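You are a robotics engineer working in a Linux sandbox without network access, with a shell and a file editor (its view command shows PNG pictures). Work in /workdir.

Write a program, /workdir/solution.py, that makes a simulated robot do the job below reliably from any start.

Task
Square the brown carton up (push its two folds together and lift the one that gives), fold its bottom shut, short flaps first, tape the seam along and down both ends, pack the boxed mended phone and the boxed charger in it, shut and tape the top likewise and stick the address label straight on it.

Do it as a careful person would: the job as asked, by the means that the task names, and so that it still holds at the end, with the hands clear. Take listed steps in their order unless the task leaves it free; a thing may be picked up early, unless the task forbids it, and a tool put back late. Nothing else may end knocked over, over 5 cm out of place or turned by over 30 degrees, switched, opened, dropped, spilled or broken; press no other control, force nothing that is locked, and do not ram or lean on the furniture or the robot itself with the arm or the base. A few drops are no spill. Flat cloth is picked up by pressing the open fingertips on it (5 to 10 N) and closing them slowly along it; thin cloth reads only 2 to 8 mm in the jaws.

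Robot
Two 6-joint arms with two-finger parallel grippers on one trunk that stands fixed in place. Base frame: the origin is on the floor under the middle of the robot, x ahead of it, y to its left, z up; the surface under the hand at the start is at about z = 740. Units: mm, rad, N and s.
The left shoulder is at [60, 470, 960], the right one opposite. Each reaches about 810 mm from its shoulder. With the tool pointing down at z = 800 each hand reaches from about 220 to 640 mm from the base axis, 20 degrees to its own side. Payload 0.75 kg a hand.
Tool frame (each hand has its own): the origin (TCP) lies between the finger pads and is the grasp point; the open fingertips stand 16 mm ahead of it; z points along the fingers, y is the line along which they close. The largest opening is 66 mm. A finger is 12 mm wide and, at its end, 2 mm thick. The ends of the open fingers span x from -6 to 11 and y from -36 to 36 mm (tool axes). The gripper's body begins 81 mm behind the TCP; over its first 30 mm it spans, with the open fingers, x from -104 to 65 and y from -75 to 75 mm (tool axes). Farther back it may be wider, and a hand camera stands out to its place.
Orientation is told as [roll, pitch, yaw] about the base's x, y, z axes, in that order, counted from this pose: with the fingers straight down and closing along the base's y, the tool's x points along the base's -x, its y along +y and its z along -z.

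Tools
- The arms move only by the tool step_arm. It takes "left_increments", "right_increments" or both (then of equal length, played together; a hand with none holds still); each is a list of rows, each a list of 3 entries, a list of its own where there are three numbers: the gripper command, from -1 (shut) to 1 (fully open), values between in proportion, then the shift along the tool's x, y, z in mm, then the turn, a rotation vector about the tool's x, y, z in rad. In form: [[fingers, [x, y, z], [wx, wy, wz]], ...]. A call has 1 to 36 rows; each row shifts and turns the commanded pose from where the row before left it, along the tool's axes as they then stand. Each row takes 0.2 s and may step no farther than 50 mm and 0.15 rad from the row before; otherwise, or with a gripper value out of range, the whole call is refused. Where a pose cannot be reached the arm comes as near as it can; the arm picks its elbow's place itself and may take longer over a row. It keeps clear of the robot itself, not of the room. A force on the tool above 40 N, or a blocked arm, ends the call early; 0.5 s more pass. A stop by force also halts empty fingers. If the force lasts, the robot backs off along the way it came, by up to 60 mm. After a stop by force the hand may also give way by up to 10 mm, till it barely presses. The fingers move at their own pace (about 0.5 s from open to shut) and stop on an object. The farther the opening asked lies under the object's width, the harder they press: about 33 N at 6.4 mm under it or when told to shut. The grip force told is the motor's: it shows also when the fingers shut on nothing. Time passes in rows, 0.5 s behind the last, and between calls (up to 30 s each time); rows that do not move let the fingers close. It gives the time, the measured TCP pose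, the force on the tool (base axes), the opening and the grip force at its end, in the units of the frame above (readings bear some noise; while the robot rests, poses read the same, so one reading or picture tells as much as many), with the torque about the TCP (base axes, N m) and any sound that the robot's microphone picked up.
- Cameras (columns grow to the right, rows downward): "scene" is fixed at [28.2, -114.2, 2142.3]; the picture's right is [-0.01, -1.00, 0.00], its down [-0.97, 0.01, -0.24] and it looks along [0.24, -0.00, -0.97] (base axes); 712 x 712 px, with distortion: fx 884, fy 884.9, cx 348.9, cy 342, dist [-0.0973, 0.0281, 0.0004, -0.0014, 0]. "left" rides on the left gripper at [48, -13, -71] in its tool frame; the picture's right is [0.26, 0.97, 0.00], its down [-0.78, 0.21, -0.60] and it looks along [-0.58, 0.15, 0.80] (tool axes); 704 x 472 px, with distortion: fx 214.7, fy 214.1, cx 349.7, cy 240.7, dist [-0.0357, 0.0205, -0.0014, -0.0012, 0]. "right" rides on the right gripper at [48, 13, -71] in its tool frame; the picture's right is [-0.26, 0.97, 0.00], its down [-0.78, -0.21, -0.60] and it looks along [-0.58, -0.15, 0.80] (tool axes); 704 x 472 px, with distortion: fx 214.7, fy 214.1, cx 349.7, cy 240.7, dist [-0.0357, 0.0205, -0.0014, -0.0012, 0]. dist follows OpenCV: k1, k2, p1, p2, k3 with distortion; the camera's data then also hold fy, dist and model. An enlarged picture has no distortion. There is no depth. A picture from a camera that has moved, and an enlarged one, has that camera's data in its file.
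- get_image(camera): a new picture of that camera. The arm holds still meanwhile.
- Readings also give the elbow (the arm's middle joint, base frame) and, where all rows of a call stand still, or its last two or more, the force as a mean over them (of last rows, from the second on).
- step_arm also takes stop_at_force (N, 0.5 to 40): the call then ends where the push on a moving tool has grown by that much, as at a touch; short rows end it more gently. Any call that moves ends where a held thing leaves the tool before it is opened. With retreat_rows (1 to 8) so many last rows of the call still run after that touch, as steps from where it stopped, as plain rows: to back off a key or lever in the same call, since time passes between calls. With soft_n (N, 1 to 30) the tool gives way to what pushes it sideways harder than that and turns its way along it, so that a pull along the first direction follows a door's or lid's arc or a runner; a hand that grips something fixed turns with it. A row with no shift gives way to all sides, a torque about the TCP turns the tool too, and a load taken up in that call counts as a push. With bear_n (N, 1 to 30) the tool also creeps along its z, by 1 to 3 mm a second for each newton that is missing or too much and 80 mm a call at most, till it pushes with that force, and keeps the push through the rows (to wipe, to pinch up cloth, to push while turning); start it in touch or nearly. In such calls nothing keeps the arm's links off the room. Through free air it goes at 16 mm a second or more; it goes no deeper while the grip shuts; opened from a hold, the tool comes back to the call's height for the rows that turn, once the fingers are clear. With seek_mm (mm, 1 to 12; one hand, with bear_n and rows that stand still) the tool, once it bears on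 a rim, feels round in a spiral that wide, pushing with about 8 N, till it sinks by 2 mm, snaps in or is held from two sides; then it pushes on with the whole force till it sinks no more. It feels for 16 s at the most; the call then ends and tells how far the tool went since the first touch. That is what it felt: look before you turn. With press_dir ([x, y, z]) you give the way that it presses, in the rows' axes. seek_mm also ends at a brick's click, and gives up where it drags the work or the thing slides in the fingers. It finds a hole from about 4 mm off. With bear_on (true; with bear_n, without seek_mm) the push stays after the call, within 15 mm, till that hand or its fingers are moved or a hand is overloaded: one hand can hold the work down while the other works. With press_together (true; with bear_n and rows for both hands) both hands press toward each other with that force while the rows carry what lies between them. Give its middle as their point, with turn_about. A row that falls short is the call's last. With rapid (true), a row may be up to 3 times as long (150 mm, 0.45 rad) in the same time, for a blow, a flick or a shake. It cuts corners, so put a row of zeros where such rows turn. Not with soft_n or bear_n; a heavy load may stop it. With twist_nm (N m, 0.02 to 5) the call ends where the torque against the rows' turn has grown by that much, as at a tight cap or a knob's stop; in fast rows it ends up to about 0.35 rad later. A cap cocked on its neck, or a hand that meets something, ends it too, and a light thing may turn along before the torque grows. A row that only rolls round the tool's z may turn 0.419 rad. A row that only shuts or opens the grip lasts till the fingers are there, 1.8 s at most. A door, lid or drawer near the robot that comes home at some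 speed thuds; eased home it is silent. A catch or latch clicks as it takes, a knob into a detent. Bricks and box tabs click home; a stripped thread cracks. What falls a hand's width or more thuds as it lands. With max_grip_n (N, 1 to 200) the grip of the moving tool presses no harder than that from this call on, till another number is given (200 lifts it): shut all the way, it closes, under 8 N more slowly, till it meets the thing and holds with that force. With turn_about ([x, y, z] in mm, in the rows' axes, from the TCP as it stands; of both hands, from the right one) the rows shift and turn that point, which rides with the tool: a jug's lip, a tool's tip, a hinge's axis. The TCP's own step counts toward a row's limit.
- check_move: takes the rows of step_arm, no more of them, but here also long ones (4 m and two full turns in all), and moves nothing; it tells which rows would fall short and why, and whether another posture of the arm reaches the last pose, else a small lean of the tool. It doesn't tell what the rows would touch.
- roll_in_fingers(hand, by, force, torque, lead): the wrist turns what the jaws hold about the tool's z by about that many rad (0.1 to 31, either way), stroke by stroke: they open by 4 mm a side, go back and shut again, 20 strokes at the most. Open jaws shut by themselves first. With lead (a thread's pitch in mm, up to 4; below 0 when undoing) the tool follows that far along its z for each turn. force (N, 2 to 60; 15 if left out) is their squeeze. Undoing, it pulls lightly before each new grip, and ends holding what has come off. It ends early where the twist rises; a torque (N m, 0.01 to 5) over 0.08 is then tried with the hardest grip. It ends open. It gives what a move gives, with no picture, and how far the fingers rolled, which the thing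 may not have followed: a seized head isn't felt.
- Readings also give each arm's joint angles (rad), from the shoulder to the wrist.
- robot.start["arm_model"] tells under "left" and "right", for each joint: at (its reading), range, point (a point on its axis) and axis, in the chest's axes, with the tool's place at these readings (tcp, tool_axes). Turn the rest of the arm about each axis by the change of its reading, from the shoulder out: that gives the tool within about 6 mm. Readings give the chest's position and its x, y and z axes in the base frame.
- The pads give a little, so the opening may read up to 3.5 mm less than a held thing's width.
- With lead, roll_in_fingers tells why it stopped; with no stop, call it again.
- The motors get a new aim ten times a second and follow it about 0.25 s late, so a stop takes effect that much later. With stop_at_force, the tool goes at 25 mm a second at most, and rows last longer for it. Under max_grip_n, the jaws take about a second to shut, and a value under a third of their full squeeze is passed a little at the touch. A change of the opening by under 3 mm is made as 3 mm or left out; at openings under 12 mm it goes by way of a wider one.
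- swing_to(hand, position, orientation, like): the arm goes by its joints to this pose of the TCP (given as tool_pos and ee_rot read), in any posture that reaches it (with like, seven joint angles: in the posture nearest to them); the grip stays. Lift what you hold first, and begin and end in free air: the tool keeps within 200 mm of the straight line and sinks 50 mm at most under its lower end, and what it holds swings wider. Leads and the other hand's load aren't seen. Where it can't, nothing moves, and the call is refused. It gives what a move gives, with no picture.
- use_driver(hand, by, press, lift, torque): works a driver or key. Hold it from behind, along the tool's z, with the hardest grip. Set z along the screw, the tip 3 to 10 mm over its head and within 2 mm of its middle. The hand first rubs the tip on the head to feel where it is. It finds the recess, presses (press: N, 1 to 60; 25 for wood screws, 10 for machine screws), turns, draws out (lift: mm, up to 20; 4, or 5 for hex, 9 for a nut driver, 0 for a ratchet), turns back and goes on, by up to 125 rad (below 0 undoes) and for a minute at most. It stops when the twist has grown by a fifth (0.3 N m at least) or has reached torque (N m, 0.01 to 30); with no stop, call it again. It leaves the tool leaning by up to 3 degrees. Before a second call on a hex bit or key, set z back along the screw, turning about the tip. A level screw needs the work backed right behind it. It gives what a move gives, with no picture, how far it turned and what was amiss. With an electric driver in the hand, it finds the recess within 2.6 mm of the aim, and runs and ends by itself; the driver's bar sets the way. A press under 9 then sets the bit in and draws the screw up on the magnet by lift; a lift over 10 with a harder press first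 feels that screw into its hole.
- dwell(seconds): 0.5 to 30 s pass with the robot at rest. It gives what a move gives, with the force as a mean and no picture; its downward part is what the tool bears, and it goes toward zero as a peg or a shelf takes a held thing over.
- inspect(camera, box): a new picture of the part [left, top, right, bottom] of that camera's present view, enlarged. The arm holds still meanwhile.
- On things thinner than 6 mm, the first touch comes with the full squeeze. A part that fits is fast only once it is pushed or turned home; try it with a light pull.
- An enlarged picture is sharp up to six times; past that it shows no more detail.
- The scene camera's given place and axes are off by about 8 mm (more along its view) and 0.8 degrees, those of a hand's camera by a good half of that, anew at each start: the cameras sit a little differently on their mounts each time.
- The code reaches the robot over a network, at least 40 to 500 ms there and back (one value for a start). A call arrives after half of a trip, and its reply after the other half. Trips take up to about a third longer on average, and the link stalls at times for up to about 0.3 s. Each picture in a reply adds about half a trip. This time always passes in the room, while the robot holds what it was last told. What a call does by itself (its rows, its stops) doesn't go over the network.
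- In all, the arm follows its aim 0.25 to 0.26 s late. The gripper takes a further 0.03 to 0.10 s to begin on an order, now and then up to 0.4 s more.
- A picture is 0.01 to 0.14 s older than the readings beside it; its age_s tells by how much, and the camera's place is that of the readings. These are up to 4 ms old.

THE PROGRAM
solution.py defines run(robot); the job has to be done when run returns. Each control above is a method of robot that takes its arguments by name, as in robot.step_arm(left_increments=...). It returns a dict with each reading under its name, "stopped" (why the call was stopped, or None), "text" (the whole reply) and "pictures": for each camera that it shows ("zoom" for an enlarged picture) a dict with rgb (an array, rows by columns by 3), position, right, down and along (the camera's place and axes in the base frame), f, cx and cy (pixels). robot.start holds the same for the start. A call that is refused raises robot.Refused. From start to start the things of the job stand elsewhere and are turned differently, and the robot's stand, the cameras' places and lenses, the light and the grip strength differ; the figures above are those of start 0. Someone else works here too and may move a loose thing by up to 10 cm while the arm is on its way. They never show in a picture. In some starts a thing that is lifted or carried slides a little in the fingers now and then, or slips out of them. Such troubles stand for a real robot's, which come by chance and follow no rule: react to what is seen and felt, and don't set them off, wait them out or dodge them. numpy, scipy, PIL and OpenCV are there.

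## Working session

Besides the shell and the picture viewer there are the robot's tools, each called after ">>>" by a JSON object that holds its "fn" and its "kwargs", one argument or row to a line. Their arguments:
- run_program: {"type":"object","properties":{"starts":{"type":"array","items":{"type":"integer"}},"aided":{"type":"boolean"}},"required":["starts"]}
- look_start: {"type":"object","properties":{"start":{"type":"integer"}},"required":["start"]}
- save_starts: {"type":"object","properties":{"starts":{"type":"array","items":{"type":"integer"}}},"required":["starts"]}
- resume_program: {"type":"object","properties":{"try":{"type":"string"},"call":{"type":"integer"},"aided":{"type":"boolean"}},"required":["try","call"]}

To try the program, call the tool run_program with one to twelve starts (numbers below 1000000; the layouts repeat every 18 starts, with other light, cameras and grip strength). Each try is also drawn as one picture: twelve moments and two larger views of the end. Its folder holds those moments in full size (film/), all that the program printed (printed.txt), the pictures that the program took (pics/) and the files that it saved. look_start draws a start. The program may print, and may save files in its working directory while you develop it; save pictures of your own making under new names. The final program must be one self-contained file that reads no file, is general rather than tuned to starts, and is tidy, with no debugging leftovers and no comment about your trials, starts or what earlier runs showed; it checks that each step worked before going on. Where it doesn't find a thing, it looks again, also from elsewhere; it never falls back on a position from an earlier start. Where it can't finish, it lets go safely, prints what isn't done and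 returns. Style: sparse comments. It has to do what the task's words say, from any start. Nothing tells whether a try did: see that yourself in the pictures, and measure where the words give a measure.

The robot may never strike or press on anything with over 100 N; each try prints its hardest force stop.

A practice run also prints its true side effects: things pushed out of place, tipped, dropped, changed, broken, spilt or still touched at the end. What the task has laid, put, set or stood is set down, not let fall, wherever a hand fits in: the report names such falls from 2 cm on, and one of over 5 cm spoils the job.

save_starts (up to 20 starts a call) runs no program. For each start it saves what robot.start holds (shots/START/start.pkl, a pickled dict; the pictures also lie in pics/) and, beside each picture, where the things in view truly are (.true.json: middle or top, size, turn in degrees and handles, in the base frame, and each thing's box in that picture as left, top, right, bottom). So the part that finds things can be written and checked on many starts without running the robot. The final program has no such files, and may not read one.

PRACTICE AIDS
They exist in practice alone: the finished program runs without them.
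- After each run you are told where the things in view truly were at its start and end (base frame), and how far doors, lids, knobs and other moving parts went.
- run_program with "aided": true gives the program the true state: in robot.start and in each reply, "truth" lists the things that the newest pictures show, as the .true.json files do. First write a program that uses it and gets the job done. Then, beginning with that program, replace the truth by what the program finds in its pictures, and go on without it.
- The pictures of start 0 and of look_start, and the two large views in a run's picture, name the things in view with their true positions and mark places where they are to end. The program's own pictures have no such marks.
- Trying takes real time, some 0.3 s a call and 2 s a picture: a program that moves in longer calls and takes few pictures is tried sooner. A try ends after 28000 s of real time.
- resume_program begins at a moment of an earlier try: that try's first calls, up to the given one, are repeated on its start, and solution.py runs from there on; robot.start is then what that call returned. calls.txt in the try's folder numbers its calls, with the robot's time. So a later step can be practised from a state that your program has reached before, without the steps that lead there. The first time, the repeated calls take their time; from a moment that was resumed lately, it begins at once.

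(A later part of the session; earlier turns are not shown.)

```bash
cd /workdir && wc -l src/*.py && cat src/g_job.py
```

```text
   507 src/a_base.py
   171 src/b_cal.py
   306 src/c_things.py
   228 src/d_plan.py
   167 src/e_fit.py
   348 src/f_sight.py
   617 src/g_job.py
  2344 total


# --------------------------------------------------------------------- job

TRIES = 4


class Job:
    """The steps. Each one looks first and checks last, so that it can be tried again."""

    def __init__(self, robot):
        self.rig = Rig(robot)
        self.left, self.right = self.rig.arm.values()
        self.sight = Sight(self.rig)
        self.held_gun = self.held_item = self.held_label = self.grasp = self.sealed = None
        self.charger_end = 1

    def steps(self):
        return [('find the things', self.survey),
                ('make room', self.clear_away),
                ('square the carton up', self.square_up),
                ('stand it bottom up', self.stand_up),
                ('fold the short bottom flaps', lambda: self.fold_shorts(self.spots.stood)),
                ('turn it for taping', lambda: self.swivel('right', 0, self.spots.bottom, 90)),
                ('fold the long bottom flaps', lambda: self.fold_longs(self.spots.bottom)),
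                ('tape the bottom', lambda: self.tape(self.spots.bottom)),
                ('put the tape gun back', lambda: self.restore_gun(self.at_home)),
                ('turn it over', self.turn_over),
                ('spread the top flaps', self.spread),
                ('turn it for packing', lambda: self.swivel('left', 1, self.spots.pack.facing(90), 90)),
                ('pack the charger', lambda: self.pack('charger')),
                ('pack the phone', lambda: self.pack('phone')),
                ('fold the short top flaps', lambda: self.fold_shorts(self.spots.pack)),
                ('turn it for taping', lambda: self.swivel('left', 1, self.spots.top, -90)),
                ('fold the long top flaps', lambda: self.fold_longs(self.spots.top)),
                ('tape the top', lambda: self.tape(self.spots.top)),
                ('stick the label on', self.label),
                ('put the tape gun back', lambda: self.restore_gun(self.at_home))]

    def attempt(self, step):
        for tries_left in range(TRIES)[::-1]:
            try:
                return step()
            except Failed as reason:
                print('Trying again:' if tries_left else 'Giving up:', reason)
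                self.withdraw()
                if not tries_left:
                    raise

    def withdraw(self):
        """Backs off, puts down what is held and parks the arms."""
        for side, arm in self.rig.arm.items():
            if np.allclose(arm.q_aim, PARK[side]):
                continue
            with suppress(Failed):
                if arm.load is not None and arm.gap < 10 and not self.held_label:
                    self.released(side)
                if arm.load is None and arm.gap > 2 and arm.aim.grip == -1:
                    self.rig.fingers(side, min(1.0, (arm.gap + 25) / 33 - 1))
                self.rig.go(side, moved(arm.aim, -arm.aim.R[:, 2] * 30 * (arm.load is None) + Z * 10), moved(arm.aim, Z * 80), step=12)
        for _ in range(2):
            with suppress(Failed):
                if self.held_gun:
                    self.rig.park('left')
                    self.return_gun()
                if self.held_item:
                    self.set_down(self.places[self.held_item[0]])
                return self.rig.park()

    def released(self, side):
        self.rig.arm[side].empty()
        if side == 'right':
            self.held_gun = None
        else:
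            self.held_item = self.held_label = None

    def note(self, carton):
        self.carton, self.rig.hull = carton, carton.hull()
        return carton

    def look(self, **expected):
        """The carton as it is seen with both arms out of the way."""
        self.note(self.carton._replace(**expected))
        self.rig.park()
        return self.note(self.sight.carton(self.carton))

    def survey(self):
        layout = self.sight.survey()
        self.planner = Planner(self.rig, layout)
        self.spots, self.places = self.planner.arrange()
        self.rig.boxes = self.planner.boxes
        self.rig.boxes.update(layout.items)
        self.gun, self.gun_home, self.feeder = layout.gun, layout.gun, layout.label
        self.note(layout.flat)

    # ------------------------------------------------------------ the items

    def find(self, name):
        self.rig.park()
        self.rig.boxes[name] = self.sight.item(name, self.rig.boxes[name])
        return self.rig.boxes[name]

    def pick(self, name, item, around, hover=70, lift=30):
        rig = self.rig
        rig.boxes[name] = item
        self.grasp = self.planner.grasp(name, item, around, ALL_GRASPS)[0]
        at, held = item_grasp(item, *self.grasp)
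        rig.enter('left', [moved(at, Z * hover), at])
        self.sight.confirm(name, 'left')
        rig.go('left', at, step=12)
        if abs(rig.fingers('left', -1.0, 25) - 2 * item.half[1]) > 6:
            raise Failed(f'the {name} was not gripped')
        self.held_item, self.left.load = (name, held), box_balls(held, item.half)
        rig.go('left', moved(self.left.aim, Z * lift), step=10)
        self.check_grip()

    def check_grip(self):
        if self.left.gap < 20:
            name = self.held_item[0]
            self.released('left')
            raise Failed(f'the {name} slipped out')

    def measure_item(self):
        self.check_grip()
        name, held = self.held_item
        half = self.rig.boxes[name].half
        held = self.sight.held_item(held, half)
        self.held_item, self.left.load = (name, held), box_balls(held, half)
        return held

    def set_down(self, place):
        rig, (name, held) = self.rig, self.held_item
        way_round = self.planner.grasp(name, place, [rig.hull], [(k, self.grasp[1], 0) for k in (0, 180)])[0][0]
        half = rig.boxes[name].half
        centre, axes, _ = rig.boxes[name] = Box(vec(*place.centre[:2], TABLE + half[2]), place.R @ turn(Z, way_round), half)
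        rig.enter('left', [item_pose(centre + Z * height, axes, held) for height in (45, 0)])
        held = self.measure_item()
        rig.go('left', item_pose(centre + Z * 15, axes, held), item_pose(centre, axes, held), step=8)
        rig.fingers('left', 1.0)
        self.released('left')
        rig.go('left', moved(self.left.aim, Z * 70))

    def clear_away(self):
        """Sets aside the items that lie where the work is done."""
        for name in ('phone', 'charger'):
            item, place = self.find(name), self.places[name]
            if norm(item.centre - place.centre) < 15:
                continue
            if any(gaps_to([self.rig.boxes[other]], outline(place, 10))[0] < 15 for other in ITEMS if other != name):
                place = self.places[name] = self.planner.parking(name, item, self.spots.pack)
            if place is not item:
                self.pick(name, item, [self.rig.hull])
                self.set_down(place)
                if norm(self.find(name).centre - place.centre) > 15:
                    raise Failed(f'the {name} is not where it was put')

    def lower_in(self, carton, middle, along, fall, tilt):
        """Lowers the held item between the flaps, and takes it to its place above the floor."""
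        rig, aside = self.rig, 1
        height = FLOOR + rig.boxes[self.held_item[0]].half[2] - carton.level

        def pose(along, up, tilt=0):
            return item_pose(carton.at(along, aside, height + up), turn(carton.v, -tilt) @ turn(Z, carton.az + 90), self.held_item[1])

        rig.enter('left', [pose(middle, 190), pose(along, fall, tilt)])
        self.measure_item()
        rig.go('left', pose(middle, 185), step=12)
        for _ in range(3):
            rig.go('left', pose(middle, 120), step=12)
            self.measure_item()
            rig.go('left', pose(middle, 112), pose(middle, 76), step=10)
            slope = (self.left.R @ self.measure_item().R)[2, 0]
            if abs(slope) < 0.1:
                break
            aside -= 4 * np.sign(slope)  # the higher end has caught on the rim
        else:
            rig.go('left', pose(middle, 185), step=12)
            raise Failed('the item catches on the rim')
        rig.go('left', pose(middle, fall + 12), pose(along, fall, tilt), step=10)
        way_out = pose(along, fall + 25, tilt), pose(middle, 150), pose(middle, 185)
        rig.fingers('left', 0.85)
        self.released('left')
        rig.go('left', *way_out, step=12)

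    def misfit(self, name, item, carton):
        """Whether the item is not in the carton, or lies where the phone has to go."""
        if item is None or name == 'phone':
            return item is None
        self.charger_end = np.sign((item.centre - carton.at(0)) @ carton.u)
        return (self.charger_end * (outline(item)[:, :3] - carton.at(0)) @ carton.u).min() < 3

    def pack(self, name):
        rig, carton = self.rig, self.settle(self.spots.pack, 35)
        item = self.sight.inside(name, carton)
        if self.misfit(name, item, carton):
            if item:
                self.pick(name, item, standing_shape(carton).boxes, 170, 170)
            else:
                self.pick(name, self.find(name), [rig.hull])
            if self.grasp[1] > 12:
                self.set_down(self.places[name])
                raise Failed(f'the {name} had to be fetched nearer first')
            middle = -18 * self.charger_end
            self.lower_in(carton, *((middle, middle, 2, 0) if name == 'phone' else (-18, 38, 12, 6)))
            carton = self.look()
            if self.misfit(name, self.sight.inside(name, carton), carton):
                raise Failed(f'the {name} is not in its place in the carton')
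        rig.boxes.pop(name, None)

    # ----------------------------------------------------------- the carton

    def slide(self, flat, goal):
        rig, grasp = self.rig, self.planner.drag_grasp(flat, goal)[0]
        way = [drag_poses(flat.towards(goal, t), grasp, 0, 7) for t in np.linspace(0, 1, 4)]
        hover = 40 + 2 * flat.hull().half[2]
        rig.enter_both([drag_poses(flat, grasp, hover)] + way)
        self.sight.confirm('carton')
        self.note(goal)
        rig.both(drag_poses(flat, grasp, 8), way[0], step=15)
        rig.both(*way, step=10)
        rig.both(drag_poses(goal, grasp), drag_poses(goal, grasp, hover), step=15)

    def settle(self, spot, tolerance):
        """The carton as it is seen, after it has been brought to its spot if it was off it."""
        for _ in range(3):
            carton = self.note(self.look().facing(spot.az))
            if carton.off(spot) < tolerance or isinstance(carton, Lying) and carton.angle > 50:
                return carton
            if isinstance(carton, Lying):
                self.slide(carton, spot)
            else:
                self.carry(next(shifting_way(carton, spot)), carton.towards(spot, 1))
            tolerance += 6
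        raise Failed('the carton could not be brought to its place')

    def feel_heights(self, poses):
        """Rests both hands on known levels, and puts the arms' heights right by them."""
        rig = self.rig
        for _ in range(3):
            rig.both([moved(pose, Z * 25) for pose in poses], [moved(pose, Z * 8) for pose in poses])
            rig.both([Pose(pose.p - Z * 5, pose.R, pose.grip, -Z * 3) for pose in poses], step=3)
            errors = [(pose.p - arm.p + (pose.R - arm.R) @ vec(0, -33 * (pose.grip > 0), TIP))[2]
                      for pose, arm in zip(poses, rig.arm.values())]
            rig.both([moved(pose, Z * 20) for pose in poses])
            for arm, error in zip(rig.arm.values(), errors):
                arm.shift += Z * error  # in place: the hand's camera shares it
            if max(errors) < 3:
                return
        raise Failed('the table is not where it was expected')

    def raise_walls(self, flat):
        rig, mount = self.rig, self.planner.fold_mount(flat)[0]
        rest = [k for k in RAISING if k[0] > flat.angle + 2]

        def poses(*k):
            return fold_poses(flat, *k, mount)

        left, right = apart = poses(flat.angle, -20, 28, 12)
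        rig.enter_both([(moved(left, Z * 70), moved(right, Z * 60)), apart] + [poses(*k) for k in rest[::3]])
        self.sight.confirm('carton')
        if flat.angle < 4:
            self.feel_heights((left, moved(right, Z * 2.4 - flat.u * 185)))
        rig.both((moved(left, Z * 20), moved(right, Z * 20)))
        rig.both(apart, poses(flat.angle, -4, 28, 12), step=6)
        squeeze = np.interp(flat.angle, *np.transpose(RAISING)[:2])
        rig.both(poses(flat.angle, squeeze, 28, 12), step=4)
        rig.both(*[poses(*k) for k in rest], step=8)
        rig.go('right', *[top_pose(flat, 88, *k, 1.0) for k in ((13, -6), (9, 0), (8, 5), (8, 12))], step=4, twist=0.04)
        rig.go('left', moved(self.left.aim, Z * 10 - flat.u * 10), moved(self.left.aim, Z * 100 - flat.u * 60),
               moved(self.left.aim, Z * 170 - flat.u * 140))
        rig.go('right', top_pose(flat, 100, 10, 12, 1.0), step=6)
        rig.go('right', *[top_pose(flat, 100, 10, 12, grip) for grip in np.linspace(0.8, -0.6, 8)], step=2)
        rig.go('right', top_pose(flat, 100, 10, 0), top_pose(flat, 100, 10), twist=0.05)

    def lean_walls(self, flat, start, end):
        """Bends the walls past square and holds them there, since the folds spring back."""
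        rig = self.rig
        rig.go('right', *[top_pose(flat, angle, 8) for angle in np.linspace(start, end, 10)], step=8)
        rig.dwell(25)
        rig.go('right', *[top_pose(flat, angle, 3) for angle in np.linspace(end, 100, 6)], step=8)
        rig.go('right', top_pose(flat, 92, 0), top_pose(flat, 88, -15), step=5)
        rig.go('right', moved(self.right.aim, Z * 60))

    def square_up(self):
        flat = self.settle(self.spots.flat, 12)
        if flat.angle < 84:
            self.raise_walls(flat)
            self.lean_walls(flat, 100, 131)
        if not 84 <= self.look(angle=90).angle < 102:
            raise Failed('the carton is not square')

    def carry(self, way, outcome):
        rig = self.rig
        rig.enter_both(way)
        self.sight.confirm('carton')
        self.note(outcome)
        rig.both(*way[1:3], step=20)
        rig.both(way[3], step=5)
        rig.both(*way[4:-3], step=15, twist=0.08)
        rig.both(*way[-3:-1], step=5)
        rig.both(way[-1], step=12)

    def stand_up(self):
        tube = self.look()
        if isinstance(tube, Lying):
            self.carry(next(standing_way(tube, self.spots.stood)), self.spots.stood)
        if not isinstance(self.look(), Standing):
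            raise Failed('the carton does not stand')

    def start_flaps(self, carton, poses, angles):
        """Bends in each flap that is still open, while the other hand keeps the carton from sliding."""
        def pair(k, angle, off, back):
            return [poses(carton, angle, 46, off)[i] if i == k else poses(carton, 0, -12, back)[i] for i in (0, 1)]

        for k, start in enumerate(angles):
            if start < 20:
                self.rig.both(pair(k, start, 30, 40), pair(k, start, 14, 10), step=20)
                self.rig.both(*[pair(k, angle, 0, 0) for angle in np.linspace(start, 55, 6)], step=6)
                self.rig.both(pair(k, 20, 15, 15), pair(k, 0, 40, 45), step=15)

    def fold_shorts(self, spot):
        rig, carton = self.rig, self.settle(spot, 35)
        rig.enter_both([short_poses(carton, 0, 60, 35), short_poses(carton, 90), short_poses(carton, 170)])
        self.sight.confirm('carton')
        self.start_flaps(carton, short_poses, carton.shorts)
        rig.both(short_poses(carton, 0, 40, 15))
        rig.both(*[short_poses(carton, angle) for angle in np.linspace(0, 175, 17)], step=12)
        rig.dwell(25)
        rig.both(*[short_poses(carton, angle) for angle in np.linspace(175, 70, 8)], short_poses(carton, 30, 120, 20), step=20)
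        if min(self.look(shorts=(93, 93)).shorts) < 78:
            raise Failed('a short flap has sprung back')

    def swivel(self, side, flap, goal, by):
        rig = self.rig
        carton = self.note(self.look().facing(goal.az - by / 2))
        if carton.off(goal) > 15:
            mount = self.planner.swivel_mount(side, carton, goal, flap)[0]

            def pose(t, height, grip=-1.0, along=0):
                return swivel_pose(carton, goal, flap, mount, t, height, grip, along)[0]

            way = [pose(t, 1) for t in np.linspace(0, 1, 8)]
            rig.enter(side, [pose(0, 60, 0.0)] + way)
            self.sight.confirm('carton')
            rig.go(side, pose(0, 0, 0.0))
            if rig.fingers(side, -1.0, 20 if 'phone' in rig.boxes else 200) < 1:
                raise Failed('the flap was not gripped')
            self.note(carton.towards(goal, 1))
            rig.go(side, *way, step=12, twist=0.08)
            if side == 'right':  # the drag skews the untaped walls: go through their play and halfway back
                rig.go(side, pose(1, 1, along=16), step=4)
                rig.go(side, pose(1, 1, along=9), step=2)
            rig.fingers(side, 0.0)
            rig.go(side, moved(rig.arm[side].aim, -rig.arm[side].aim.R[:, 2] * 60))
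            if self.look().off(goal) > 20:
                raise Failed('the carton did not follow the hand')

    def fold_longs(self, spot):
        rig, carton = self.rig, self.settle(spot, 35)
        rig.enter_both([long_poses(carton, min(carton.longs), 55, 45), long_poses(carton, 0, -12), long_poses(carton, 90)])
        self.sight.confirm('carton')
        self.start_flaps(carton, long_poses, carton.longs[::-1])
        rig.both(long_poses(carton, 10, 46, 15))
        rig.both(*[long_poses(carton, angle) for angle in np.linspace(10, 100, 10)], step=8)
        rig.dwell(20)
        rig.both(*[long_poses(carton, angle) for angle in (80, 60, 40)], long_poses(carton, 30, 90, 40), step=15)
        if min(self.look(longs=(53, 53)).longs) < 36:
            raise Failed('a long flap did not fold')

    def turn_over(self):
        if self.look().level == RIM_ON_FLAPS:
            carton = self.settle(self.spots.taped, 25)
            self.carry(next(flipping_way(carton, self.spots.flipped)), self.spots.flipped)
        if self.look().level != RIM_UPRIGHT:
            raise Failed('the carton is not upright')

    def spread(self):
        rig, carton = self.rig, self.settle(self.spots.flipped, 35)
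        way = [splay_poses(carton, *k) for k in SPLAYING]
        rig.enter_both(way)
        self.sight.confirm('carton')
        rig.both(*way[1:3], step=12)
        rig.both(*way[3:7], step=8)
        rig.both(*way[7:], step=12)
        if max(self.look(longs=SPLAYED).longs) > -8:
            raise Failed('a long flap did not stay open')

    # ------------------------------------------------------------- the tape

    def find_gun(self):
        self.rig.park()
        self.gun = self.sight.gun(self.gun)
        self.rig.boxes.update(gun_boxes(self.gun))
        return self.gun

    def at_home(self, gun, _):
        return norm(gun.p + gun.R @ ROLL - self.gun_home.p - self.gun_home.R @ ROLL) < 35 and norm(rotvec(gun.R.T @ self.gun_home.R)) < 0.25

    def restore_gun(self, good):
        """Brings the gun towards its place, however it has come to lie, until it lies well enough."""
        rig, planner = self.rig, self.planner
        for _ in range(5):
            gun = self.find_gun()
            if good(gun, rig.hull):
                return
            if abs(gun.R[2, 2]) < 0.5:
                self.nudge_gun(planner.tipping(gun, rig.hull), 0)
                continue
            way, cost = planner.homing(gun, rig.hull)
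            if cost < 5 + planner.homing(self.gun_home, rig.hull)[1]:
                self.hang_gun(way)
            else:
                self.nudge_gun(planner.dragging(gun, rig.hull), 10)
        raise Failed('the tape gun could not be brought to its place')

    def nudge_gun(self, way, force):
        self.rig.enter('right', way)
        self.sight.confirm('gun', 'right')
        self.rig.go('right', way[1], *[pose._replace(push=-Z * force) for pose in way[2:-1]], *way[-2:], step=10)

    def hang_gun(self, way):
        rig = self.rig
        rig.enter('right', [moved(way[0], Z * 80)._replace(grip=0.7)] + way)
        self.sight.confirm('gun', 'right')
        rig.go('right', way[0], step=15)
        if abs(rig.fingers('right', -1.0, 18) - 22) > 5:
            raise Failed('the tape gun was not gripped')
        rig.go('right', *way[1:], step=12)
        rig.fingers('right', 0.7)
        self.gun = self.gun_home
        rig.go('right', moved(self.right.aim, Z * 80))

    def take_gun(self):
        rig, way = self.rig, lift_way(self.gun)
        rig.enter('right', [moved(way[0], Z * 80)._replace(grip=1.0)] + way)
        self.sight.confirm('gun', 'right')
        rig.go('right', moved(way[0], Z * 25), way[0], step=15)
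        if abs(rig.fingers('right', -1.0) - 22) > 5:
            raise Failed('the tape gun was not gripped')
        self.held_gun, self.right.load = SQUARE_HOLD, gun_balls()
        rig.go('right', *way[1:7], step=12)
        rig.go('right', *way[7:], step=15)
        self.right.weight = GUN_WEIGHT
        self.measure_gun()

    def measure_gun(self):
        if self.right.gap < 10:
            self.released('right')
            raise Failed('the tape gun slipped out')
        held = self.held_gun = self.sight.held_gun(self.held_gun)
        self.right.point, self.right.load = held.p + held.R @ ROLLER, gun_balls(held)

    def return_gun(self):
        rig = self.rig
        rig.boxes.update(gun_boxes(self.gun_home))
        rig.enter('right', lift_way(self.gun_home, self.held_gun)[::-1])
        self.measure_gun()
        way = lift_way(self.gun_home, self.held_gun)[::-1]
        rig.go('right', *way[:4], step=15)
        self.right.weight = 2.5
        rig.go('right', *way[4:], step=12)
        self.measure_gun()
        rig.go('right', lift_way(self.gun_home, self.held_gun)[0], step=5, twist=0.05)
        rig.fingers('right', 1.0)
        self.released('right')
        self.gun = self.gun_home
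        rig.go('right', moved(self.right.aim, Z * 90))

    def roll(self, *keys, push=ZERO, **options):
        self.rig.go('right', *[self.roller_pose(key, push) for key in keys], **options)

    def roller_pose(self, key, push):
        """Where the forearm would reach its stop, the gun is turned a little off the seam."""
        for yaw in range(9):
            pose = roller_pose(self.carton, self.held_gun, *key, push=push, yaw=yaw)
            if joint_margin(self.right.inverse(pose, self.right.q_aim)) > 0.04:
                break
        return pose

    def tape_wall(self, end, keys):
        """Rolls along an end wall. The gun gives in the fingers, so the hand wrings it until it presses hard enough."""
        press = -self.carton.u * end * 5
        self.roll((end * 134, *keys[0]), step=10)
        self.measure_gun()
        self.roll((end * 134, *keys[0]), (end * 126, *keys[0]), step=5)
        self.rig.hears('rip')
        for wring in -end * np.arange(0, 28, 3):
            self.roll((end * 124, *keys[0], wring), push=press)
            if -end * self.right.torque @ self.carton.v > 0.92:
                break
        self.roll(*[(end * 124, *key, wring) for key in keys[1:]], push=press, step=4)
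        if not self.rig.hears('rip'):
            raise Failed('no tape was laid on the end wall')
        return wring

    def tape_seam(self):
        rig, carton, up = self.rig, self.carton, 15.0
        self.roll((128, -7, 0), (128, 26, 0), (106, 26, 0), step=6, twist=0.07)
        self.measure_gun()
        for along in (106, 106, 82, 58, 34, 34, 10, -14, -38, -62, -86, -106):
            self.roll((along, up, np.interp(along, (-108, -10, 30, 106), (22, 12, 3, 0))), push=-Z * 7.5, step=6)
            up = np.clip(up + 0.8 * self.right.lag()[2], 0, 24)
            if along == 34 and self.left.aim.push[2] > -19:
                rig.go('left', hold_pose(carton, 25), hold_pose(carton, 20, aside=True), hold_pose(carton, 0, 20, True), step=10)
        self.roll((-108, up + 3, 22), (-122, up + 3, 45), (-133, 3, 62), step=5, twist=0.07)

    def cut_tape(self, wring):
        self.rig.hears('snap')
        for tilt in (50, 46, 42, 38, 34, 30):
            self.roll((-124 - 0.4 * max(0, 40 - tilt), -49, tilt, wring), push=self.carton.u * 4)
            if self.rig.hears('snap'):
                break
        self.roll((-128, -49, tilt, wring / 2), (-142, -40, 40, wring / 2), (-150, 40, 40), step=10)

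    def tape(self, spot):
        if self.sealed != spot:
            self.restore_gun(self.planner.liftable)
            self.lay_tape(self.settle(spot, 22))
            self.sealed = spot
            self.return_gun()
            self.rig.go('left', hold_pose(self.carton, 40, aside=True), step=10)
        if not self.sight.taped(self.look()):
            self.sealed = None
            raise Failed('the tape does not cover the seam')

    def lay_tape(self, carton):
        rig = self.rig
        rig.enter('left', [hold_pose(carton, 58), hold_pose(carton), hold_pose(carton, aside=True)])
        self.sight.confirm('carton')
        rig.go('left', hold_pose(carton, 40), hold_pose(carton, 0, 17), step=8)
        self.note(carton._replace(longs=SHUT))
        self.take_gun()
        rig.enter('right', [roller_pose(carton, self.held_gun, *k) for k in [(148, -25, 0)] + TAPING])
        self.measure_gun()
        self.tape_wall(1, [(-51, 0), (-7, 0)])
        self.tape_seam()
        self.cut_tape(self.tape_wall(-1, [(-16, 63), (-30, 61), (-48, 56)]))

    # ------------------------------------------------------------ the label

    def take_label(self, skew):
        rig = self.rig
        label = self.feeder = self.sight.label(self.feeder)
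        rig.boxes['feeder'] = feeder_box(label)
        if not self.label_waits():
            raise Failed('there is no label on the feeder')

        def pose(*k):
            return label_pose(label.p, label.R[:, 0], skew, *k)

        rig.enter('left', [pose(-30, 50, 30, 0.0), pose(-15, 0, 15), pose(15, 0, 15), pose(-20, 70, 15)])
        self.sight.confirm('label', 'left')
        rig.go('left', pose(-25, 10, 18), pose(-15, 0, 15), step=15)
        rig.go('left', pose(15, -0.5, 15), step=8)
        rig.fingers('left', -1.0, 20)
        self.held_label, self.left.load = True, vec((0, 0, TIP + 35, 80))
        rig.go('left', pose(12, 10, 15), pose(0, 30, 15), step=4)
        rig.go('left', pose(-20, 70, 15), step=8)
        rig.go('left', pose(-20, 130, 15))

    def label_waits(self):
        return self.sight.label_at(self.feeder.p, azimuth(self.feeder.R[:, 0])) is not None

    def stick_label(self, carton):
        rig, skew = self.rig, self.planner.label_skew(carton)[0]
        if not self.held_label:
            self.take_label(skew)
        slid = ZERO

        def pose(depth, height, grip=None):
            axis = heading(carton.az - skew / 5 - slid[2])  # held askew, the label turns a little as it lies down
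            return label_pose(carton.at(-slid[0], LABEL_ASIDE - slid[1], CARD), axis, skew, depth, height, 24, grip)

        def dab(along):
            rig.go('right', dab_pose(carton, along, LABEL_ASIDE, 20), dab_pose(carton, along, LABEL_ASIDE, 4))
            rig.go('right', dab_pose(carton, along, LABEL_ASIDE, 0, 8), step=3)

        rig.enter('left', [pose(15, 115), pose(15, 5)])
        self.sight.confirm('carton')
        seen = self.sight.held_label(skew)
        if seen is not None:
            slid = seen - np.clip(seen, (-4, -4, -4), (6, 4, 2))
        elif self.label_waits():
            self.released('left')
            raise Failed('the label was not gripped')
        rig.go('left', pose(15, 80))
        rig.go('left', pose(15, 45), pose(15, 5), step=6)
        rig.enter('right', [dab_pose(carton, along, LABEL_ASIDE, 50) for along in (40, -40)])
        dab(40)
        rig.go('left', pose(15, 8, -0.6))
        self.released('left')
        rig.dwell(1)
        rig.go('left', pose(-20, 16), step=5)
        rig.go('left', pose(-60, 70))
        for along in (0, -40):
            rig.go('right', moved(self.right.aim, Z * 20))
            dab(along)
        rig.go('right', moved(self.right.aim, Z * 60))

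    def label(self):
        self.stick_label(self.settle(self.spots.top, 150 if self.held_label else 35))
        carton = self.look().facing(0)
        az = self.sight.label_at(carton.at(0, LABEL_ASIDE, CARD), carton.az)
        if az is None or abs(az - carton.az) > 6:
            raise Failed('the label is not on straight')


def run(robot):
    job = Job(robot)
    steps = job.steps()
    for k, (_, step) in enumerate(steps):
        try:
            job.attempt(step)
        except Failed:
            print('Not done:', '; '.join(what for what, _ in steps[k:]))
            return
    print('The carton is packed, taped and labelled.')
```

```bash
cd /workdir && cat src/a_base.py
```

```text
"""Erect, tape, pack and label the brown carton. Units: mm, N, degrees (joints: rad)."""
from collections import namedtuple
from contextlib import suppress
from copy import copy
from itertools import product

import cv2
import numpy as np
from scipy.optimize import least_squares
from scipy.spatial.transform import Rotation


class Failed(Exception):
    """A step did not work."""


class Refused(Failed):
    """The robot did not begin a move."""


# ---------------------------------------------------------------- geometry

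X, Y, Z = np.eye(3)
ZERO = np.zeros(3)
TABLE = 740.0
TIP = 16.0

Pose = namedtuple('Pose', 'p R grip push', defaults=(None, ZERO))
Box = namedtuple('Box', 'centre R half')


def vec(*a):
    return np.array(a, float)


def norm(v):
    return np.linalg.norm(v, axis=-1)


def unit(v):
    return v / norm(v)[..., None]


def cos_sin(deg):
    return np.cos(np.radians(deg)), np.sin(np.radians(deg))


def heading(deg):
    return vec(*cos_sin(deg), 0)


def azimuth(v):
    return np.degrees(np.arctan2(v[1], v[0]))


def wrap(a, period=360):
    return (a + period / 2) % period - period / 2


def across(v):
    return vec(-v[1], v[0], 0)


def from_rotvec(w):
    return cv2.Rodrigues(np.array(w, float))[0]


def rotvec(R):
    return Rotation.from_matrix(R).as_rotvec()


def turn(axis, deg):
    return from_rotvec(axis * np.radians(deg))


def lean(towards, deg):
    c, s = cos_sin(deg)
    return towards * s - Z * c


def hand(along, closing, mount):
    """Tool axes from the fingers' direction, their closing line and the side of the mount."""
    z = unit(along)
    y = unit(closing - z * (closing @ z))
    x = vec(y[1] * z[2] - y[2] * z[1], y[2] * z[0] - y[0] * z[2], y[0] * z[1] - y[1] * z[0])
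    sign = 1 if x @ mount < 0 else -1
    return np.array([x * sign, y * sign, z]).T


def tip(point, R, grip=None, push=ZERO):
    return Pose(point - R[:, 2] * TIP, R, grip, push)


def moved(pose, shift):
    return Pose(pose.p + shift, pose.R, pose.grip)


def flat_box(x, y, az, length, width, top):
    return Box(vec(x, y, (TABLE + top) / 2), turn(Z, az), vec(length, width, top - TABLE) / 2)


def gaps_to(boxes, balls):
    """Least distance of balls (..., n, 4) to each box."""
    out = []
    for box in boxes:
        d = np.abs((balls[..., :3] - box.centre) @ box.R) - box.half
        out.append((norm(np.maximum(d, 0)) + np.minimum(d.max(-1), 0) - balls[..., 3]).min(-1))
    return np.stack(out, -1)


# -------------------------------------------------------------- kinematics

SIDES = ('left', 'right')
SHOULDER = {'left': vec(60, 470, 960), 'right': vec(60, -470, 960)}
JOINTS = [0, 1, 3, 4, 5, 6]
JOINT_SIGN = {'left': vec(-1, 1, 1, -1, 1, -1), 'right': np.ones(6)}
LOW = vec(-3.054, -1.815, 0.36, -3.054, -1.832, -3.054)
HIGH = vec(3.054, 1.221, 3.106, 3.054, 2.199, 3.054)
UPPER_ARM, FOREARM, HAND = vec(59.55, 0, 300), 300.0, 199.8
DOWN = np.diag([-1.0, 1, -1])


def spin(axis, angle):
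    i, j = (axis + 1) % 3, (axis + 2) % 3
    R = np.zeros(np.shape(angle) + (3, 3))
    R[..., axis, axis] = 1
    R[..., i, i] = R[..., j, j] = np.cos(angle)
    R[..., j, i] = np.sin(angle)
    R[..., i, j] = -R[..., j, i]
    return R


def chain(side, q):
    """Tool place and axes, elbow, wrist and joint axes."""
    frames = [spin(2, q[..., 0])]
    for k, axis in enumerate((1, 1, 2, 1, 2), 1):
        frames.append(frames[-1] @ spin(axis, q[..., k]))
    elbow = SHOULDER[side] + frames[1] @ UPPER_ARM
    wrist = elbow + frames[2][..., 2] * FOREARM
    axes = [R[..., k] for R, k in zip(frames, (2, 1, 1, 2, 1, 2))]
    return wrist + axes[5] * HAND, frames[5], elbow, wrist, axes


def forward(side, q):
    return chain(side, q)[:2]


def inverse(side, p, R):
    """Joint angles for both wrist postures; out of reach, the elbow is stretched."""
    w = p - R[..., 2] * HAND - SHOULDER[side]
    upper, offset = norm(UPPER_ARM), np.arctan2(UPPER_ARM[0], UPPER_ARM[2])
    bend = np.arccos(np.clip((norm(w) ** 2 - upper ** 2 - FOREARM ** 2) / (2 * upper * FOREARM), -1, 1))
    q0 = np.arctan2(w[..., 1], w[..., 0])
    q1 = (np.arctan2(norm(w[..., :2]), w[..., 2]) - offset
          - np.arctan2(FOREARM * np.sin(bend), upper + FOREARM * np.cos(bend)))
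    M = np.swapaxes(spin(2, q0) @ spin(1, q1 + bend + offset), -1, -2) @ R
    q = np.stack([q0, q1, bend + offset, np.arctan2(M[..., 1, 2], M[..., 0, 2]),
                  np.arccos(np.clip(M[..., 2, 2], -1, 1)), np.arctan2(M[..., 2, 1], -M[..., 2, 0])], -1)
    return np.array([q, wrap(q * vec(1, 1, 1, 1, -1, 1) + vec(0, 0, 0, 1, 0, 1) * np.pi, 2 * np.pi)])


def nearest(postures, near):
    postures = near + wrap(postures - near, 2 * np.pi)
    return postures[np.abs(postures - near).sum(1).argmin()]


def joint_margin(q):
    return np.minimum(np.minimum(q - LOW, HIGH - q).min(-1), np.abs(q[..., 4]) + 0.1)


def joint_torques(side, q, weight=0.0, push=ZERO, point=ZERO):
    """Torques from the links' own weight, and from a load and a push at a point of the tool."""
    p, R, elbow, wrist, axes = chain(side, q)
    axes = np.array(axes)
    pivots = np.array([SHOULDER[side]] * 2 + [elbow] + [wrist] * 3)

    def torque(place, force):
        return (np.cross(place - pivots, force) * axes).sum(1) / 1000

    links = ((7.85, (SHOULDER[side] + elbow) / 2, 2), (8.83, (elbow + wrist) / 2, 3), (8.83, wrist + R[:, 2] * 90, 6))
    own = sum(torque(place, -Z * n) * (np.arange(6) < carriers) for n, place, carriers in links)
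    return own, torque(p + R @ point * 0.38, -Z * weight) + torque(p + R @ point, -push)


def sag(side, q, *load):
    """Where the soft joints come to rest off their aim, after falling and after rising."""
    own, extra = joint_torques(side, q, *load)
    return (vec(36, 154, 50, 60, 70, 50) + own * vec(0, 35, 28, 120, 65, 0) + extra * vec(40, 75, 50, 90, 100, 100)) / 1e4, \
        (-vec(34, 85, 133, 40, 50, 50) + own * vec(0, 15, 30, 110, 60, 0) + extra * vec(40, 20, 30, 120, 100, 100)) / 1e4


def hand_balls(gap):
    fingers = [(0, s * (gap / 2 + y), z, r) for s in (-1, 1)
               for y, z, r in ((1, 10, 7), (5, -5, 12), (9, -25, 19), (13, -50, 27))]
    rail = [(0, y, -88, 24) for y in (-58, -30, 0, 30, 58)]
    rest = [(42, 0, -84, 30), (-87, 0, -116, 38), (-45, 0, -120, 32)] + [(0, 0, z, 42) for z in (-125, -160, -200)]
    return np.array(fingers + rail + rest, float)


class Arm:
    """One arm: its calibration, its readings and what it was last told."""

    def __init__(self, side):
        self.side = side
        self.offsets, self.shift = np.zeros(6), ZERO
        self.rising = np.full(6, 0.5)
        self.empty()

    def empty(self):
        self.weight, self.point, self.load = 0.0, Z * TIP, None

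    def read(self, reply):
        def value(name):
            return np.array(reply[f'{self.side}_{name}'], float)

        self.told = value('tool_pos'), Rotation.from_euler('xyz', value('ee_rot')).as_matrix() @ DOWN
        self.q = nearest(inverse(self.side, *self.told), value('joint angles')[JOINTS] * JOINT_SIGN[self.side])
        self.p, self.R = self.forward(self.q)
        self.force, self.torque, self.gap = value('contact_force'), value('ft_torque'), float(value('finger_gap'))

    def forward(self, q):
        p, R = forward(self.side, q + self.offsets)
        return p + self.shift, R

    def inverse(self, pose, near):
        return nearest(inverse(self.side, pose.p - self.shift, pose.R) - self.offsets, near)

    def reach(self, pose, near):
        """Joint angles within their stops; where that needs it, the hand leans about its working point."""
        def miss(q):
            p, R = self.forward(q)
            return np.r_[p - pose.p + (R - pose.R) @ self.point, 40 * rotvec(pose.R.T @ R)]

        q = self.inverse(pose, near)
        if (q < LOW).any() or (q > HIGH).any():
            q = least_squares(miss, np.clip(q, LOW + 0.1, HIGH - 0.1), bounds=(LOW, HIGH)).x
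        if norm(miss(q)) > 9 or np.abs(q - near).max() > 0.5:
            raise Failed(f'the {self.side} arm cannot reach {pose.p.round()}')
        return q

    def along(self, way):
        """Joint angles along a way, for both wrist postures."""
        q = inverse(self.side, np.array([w.p for w in way]) - self.shift, np.array([w.R for w in way]))
        return np.unwrap(q - self.offsets, axis=1)

    def balls(self, q, grip=None, load=None):
        p, R, elbow, wrist, _ = chain(self.side, q + self.offsets)
        own = hand_balls(33 * ((self.aim.grip if grip is None else grip) + 1))
        if load is not None:
            own = np.vstack([hand_balls(45), load])
        t = np.linspace(0, 0.86, 7)[:, None]
        elbow, wrist = elbow[..., None, :], wrist[..., None, :]
        centres = np.concatenate([own[:, :3] @ np.swapaxes(R, -1, -2) + p[..., None, :], elbow + (wrist - elbow) * t,
                                  elbow + (SHOULDER[self.side] - elbow) * t[1:5]], -2) + self.shift
        radii = np.r_[own[:, 3], [38] * 7, [45] * 4]
        return np.concatenate([centres, np.broadcast_to(radii[:, None], centres.shape[:-1] + (1,))], -1)

    def strain(self, q):
        """The torque on the shoulder, which gives way at about 12.5 N m."""
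        p, R, elbow, wrist, axes = chain(self.side, q)
        places = zip((3.92, 8.34, 4.41, 8.83, self.weight), (SHOULDER[self.side], elbow, wrist, wrist + R[..., 2] * 90, p))
        return (np.cross(sum(n * (place - SHOULDER[self.side]) for n, place in places), -Z) * axes[1]).sum(-1) / 1000

    def lag(self):
        """How far the working point is from where it was sent."""
        return self.p + self.R @ self.point - self.aim.p - self.aim.R @ self.point


# ------------------------------------------------------------------ motion

PARK = {'left': vec(0.55, -0.8, 2.0, 0, 1.5, 0), 'right': vec(-0.55, -0.8, 2.0, 0, 1.5, 0)}
LEVER = vec(550, 500, 400, 150, 220, 110)
PLATFORM = Box(vec(-200, 0, 783), np.eye(3), vec(377, 700, 50))
TABLE_TOP = Box(vec(500, 0, TABLE - 100), np.eye(3), vec(900, 1500, 100))


class Rig:
    """Moves the arms, making up for the give in their joints and keeping them off known things."""

    def __init__(self, robot):
        self.robot = robot
        self.arm = {side: Arm(side) for side in SIDES}
        self.boxes, self.hull = {'platform': PLATFORM}, TABLE_TOP
        self.heard = ''
        self.read(robot.start)
        for arm in self.arm.values():
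            arm.command, arm.aim, arm.q_aim = arm.told, Pose(arm.p, arm.R, 1.0), arm.q

    def read(self, reply):
        if 'left_tool_pos' in reply:
            for arm in self.arm.values():
                arm.read(reply)
        self.heard += f" {reply.get('heard') or ''}"
        return reply

    def call(self, name, **arguments):
        try:
            return self.read(getattr(self.robot, name)(**arguments))
        except self.robot.Refused as refusal:
            raise Refused(f'{name} was refused: {refusal}')

    def hears(self, sound):
        """Whether the sound was heard since the last time of asking."""
        heard, self.heard = self.heard, ''
        return sound in heard

    def dwell(self, seconds):
        self.call('dwell', seconds=seconds)

    def fingers(self, side, grip, force=200):
        arm = self.arm[side]
        arm.aim = arm.aim._replace(grip=grip)
        self.call('step_arm', max_grip_n=force, **{side + '_increments': [[grip, [0, 0, 0], [0, 0, 0]]]})
        return arm.gap

    def swing(self, side, q):
        arm = self.arm[side]
        p, R = forward(side, q)
        like = np.zeros(7)
        like[JOINTS] = q * JOINT_SIGN[side]
        reply = self.call('swing_to', hand=side, position=p.tolist(), like=like.tolist(),
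                          orientation=Rotation.from_matrix(R @ DOWN).as_euler('xyz').tolist())
        arm.rising = np.clip(0.5 + (q - arm.q_aim) / 0.002, 0, 1)
        arm.command, arm.aim, arm.q_aim = (p, R), Pose(*arm.forward(q), arm.aim.grip), q
        self.check(reply, [side])

    def check(self, reply, sides):
        if reply['stopped']:
            for side in sides:
                arm = self.arm[side]
                arm.command, arm.aim, arm.q_aim = None, Pose(arm.p, arm.R, arm.aim.grip), arm.q
            raise Failed(reply['stopped'])

    def rows(self, side, path):
        """For each pose of a path: the row to send, and the arm's state after it."""
        arm = self.arm[side]
        q, rising, (p, R) = arm.q_aim, arm.rising, arm.command
        out = []
        for pose in path:
            before, q = q, arm.reach(pose, q)
            rising = np.clip(rising + (q - before) / 0.002, 0, 1)
            after_fall, after_rise = sag(side, q, arm.weight, pose.push, arm.point)
            p_next, R_next = forward(side, q - after_fall - (after_rise - after_fall) * rising)
            shift, twist = R.T @ (p_next - p), rotvec(R.T @ R_next)
            shift, twist = shift * 49.9 / max(49.9, norm(shift)), twist * 0.1499 / max(0.1499, norm(twist))
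            p, R = p + R @ shift, R @ from_rotvec(twist)
            out.append(([float(pose.grip), shift.tolist(), twist.tolist()], ((p, R), pose, q, rising)))
        return out

    def play(self, paths, **options):
        for side in paths:
            if self.arm[side].command is None:
                self.swing(side, self.arm[side].q)
        rows = {side: self.rows(side, path) for side, path in paths.items()}
        size = 4 if any(self.arm[side].weight > 3 for side in paths) else 36
        for i in range(0, min(map(len, rows.values())), size):
            parts = {side: rows[side][i:i + size] for side in rows}
            reply = self.call('step_arm', **{side + '_increments': [row for row, _ in part]
                                             for side, part in parts.items()}, **options)
            self.check(reply, paths)
            for side, part in parts.items():
                arm = self.arm[side]
                arm.command, arm.aim, arm.q_aim, arm.rising = part[-1][1]

    def follow(self, ways, step=30, twist=0.11, **options):
        """Straight moves through each hand's poses; the hands keep in time with each other."""
        paths = {side: [self.arm[side].aim] for side in ways}
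        joints = {side: self.arm[side].q_aim for side in ways}
        for goals in zip(*ways.values()):
            legs = {side: (paths[side][-1], goal) for side, goal in zip(ways, goals)}
            count = max(max(norm(b.p - a.p) / step, norm(rotvec(a.R.T @ b.R)) / twist, norm(b.push - a.push) / 4, 1)
                        for a, b in legs.values())
            for _ in range(4):
                parts = {side: between(a, b, int(np.ceil(count))) for side, (a, b) in legs.items()}
                angles = {side: [joints[side]] for side in ways}
                for side, part in parts.items():
                    for pose in part:
                        angles[side].append(self.arm[side].inverse(pose, angles[side][-1]))
                jump = max(np.abs(np.diff(q, axis=0)).max() for q in angles.values())
                if jump < 0.2:
                    break
                count = np.ceil(count) * min(jump / 0.17, 2)
            for side in ways:
                paths[side] += parts[side]
                joints[side] = angles[side][-1]
        self.play({side: path[1:] for side, path in paths.items()}, **options)

    def go(self, side, *way, **options):
        self.follow({side: way}, **options)

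    def both(self, *pairs, **options):
        self.follow(dict(zip(SIDES, zip(*pairs))), **options)

    def glide(self, goals):
        """Moves in a straight line of the joint angles."""
        for count in range(2, 200):
            t = np.linspace(0, 1, count + 1)[:, None]
            lines = {side: self.arm[side].q_aim * (1 - t) + q * t for side, q in goals.items()}
            poses = {side: self.arm[side].forward(q) for side, q in lines.items()}
            if (all(np.abs(q[1] - q[0]).max() < 0.14 for q in lines.values()) and
                    all(norm(np.diff(p, axis=0)).max() < 38 and norm(rotvec(R[1:] @ R[:-1].transpose(0, 2, 1))).max() < 0.12
                        for p, R in poses.values())):
                break
        self.play({side: [Pose(p, R, self.arm[side].aim.grip) for p, R in zip(*poses[side])][1:] for side in goals})

    def clearance(self, side):
        arm, other = self.arm[side], self.arm[SIDES[side == 'left']]
        obstacle = other.balls(other.q_aim, load=other.load)
        boxes = [TABLE_TOP, self.hull, *self.boxes.values()]

        def gaps(q):
            balls = arm.balls(q, load=arm.load)
            apart = norm(balls[..., None, :3] - obstacle[:, :3]) - balls[..., None, 3] - obstacle[:, 3]
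            return np.concatenate([gaps_to(boxes, balls), np.stack([apart.min((-1, -2)), 100 * (12 - arm.strain(q))], -1)], -1)
        return gaps

    def route(self, side, goal, margin):
        """Joint angles to pass on a free way to the goal, if there is one."""
        arm, gaps = self.arm[side], self.clearance(side)
        start = arm.q_aim
        ends = [(q, gaps(q) - 3) for q in (start, goal)]

        def free(a, b):
            stops = [a] + wrist_flip(a, b) + [b]
            q = np.vstack([np.linspace(i, j, int(norm((j - i) * LEVER) / 14) + 2) for i, j in zip(stops, stops[1:])])
            need = np.min([gap + margin / 200 * norm((q - end) * LEVER)[:, None] for end, gap in ends], 0)
            need = np.minimum(need, margin)
            return all((gaps(q[k::4]) >= need[k::4]).all() for k in range(min(4, len(q))))

        def shortened(way):
            k = next(k for k in range(len(way) - 1, 0, -1) if k == 1 or free(way[0], way[k]))
            return [way[k]] + (shortened(way[k:]) if k < len(way) - 1 else [])

        for rise in (0, 40, 90, 140):
            poses = between(*[Pose(*arm.forward(q)) for q in (start, goal)], 4)
            way = [arm.inverse(moved(pose, Z * rise), start + (goal - start) * t)
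                   for pose, t in zip([Pose(*arm.forward(start))] + poses, np.linspace(0, 1, 5))]
            way = [start] + way * (rise > 0) + [goal]
            if (not rise or joint_margin(np.array(way[1:-1])).min() > 0.05) and all(map(free, way, way[1:])):
                return shortened(way)
        random = np.random.default_rng(0)
        trees, found = ([[start]], [[goal]]), []
        for i in range(900):
            k = i % 2
            branch = trees[k][random.integers(len(trees[k]))]
            if random.random() < 0.5:
                p, R = arm.forward(branch[-1])
                p = p + random.normal(0, 50, 3) + Z * random.uniform(0, 130) - R[:, 2] * random.uniform(0, 90)
                q = arm.inverse(Pose(p, R), branch[-1])
            else:
                q = branch[-1] + ((goal, start)[k] - branch[-1]) * random.random() + random.normal(0, 130, 6) / LEVER
            if joint_margin(q) < 0.05 or abs(q[4]) < 0.3 or not free(branch[-1], q):
                continue
            trees[k].append(branch + [q])
            other = min(trees[1 - k], key=lambda b: norm((b[-1] - q) * LEVER))
            if free(q, other[-1]):
                found.append((branch + [q] + other[::-1])[::1 - 2 * k])
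            if len(found) > 2 or found and i > 200:
                break
        return found and shortened(min(found, key=lambda w: norm(np.diff(w, axis=0) * LEVER).sum()))

    def travel(self, side, goal):
        arm = self.arm[side]
        if arm.command is not None and np.abs(goal - arm.q_aim).max() < 1e-3:
            return
        way = self.route(side, goal, 30) or self.route(side, goal, 15) or self.route(side, goal, 4)
        if not way:
            raise Failed(f'no free way for the {side} arm')
        for q in way:
            flip = wrist_flip(arm.q_aim, q)
            if flip:
                self.glide({side: flip[0]})
                self.swing(side, flip[1])
            self.glide({side: q})
        with suppress(Refused):  # brings the robot's own aim back in line with ours
            self.swing(side, goal)

    def enter(self, side, way):
        """Goes to a way's first pose, in a posture from which all of the way is in reach."""
        arm = self.arm[side]
        q = max(arm.along(way), key=lambda q: min(joint_margin(q).min(), 0.25) - 0.01 * np.abs(q[0] - arm.q_aim).sum())
        q = list(map(arm.reach, way, q))
        if way[0].grip is not None and way[0].grip != arm.aim.grip and arm.load is None:
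            self.fingers(side, way[0].grip)
        self.travel(side, q[0])

    def enter_both(self, pairs):
        for side, way in zip(SIDES, zip(*pairs)):
            self.enter(side, way)

    def park(self, *sides):
        for side in sides or SIDES:
            self.travel(side, PARK[side])


def wrist_flip(a, b):
    """Rows cannot take the wrist through its stretched pose: the ends of a swing through it, if the way needs one."""
    if a[4] * b[4] >= 0:
        return []
    q = a + (b - a) * a[4] / (a[4] - b[4])
    return [q + vec(0, 0, 0, 0, 0.25, 0) * np.sign(end[4]) for end in (a, b)]


def between(a, b, count):
    twist = rotvec(a.R.T @ b.R)
    return [Pose(a.p + (b.p - a.p) * t, a.R @ from_rotvec(twist * t), a.grip if b.grip is None else b.grip,
                 a.push + (b.push - a.push) * t) for t in np.arange(1, count + 1) / count]
```

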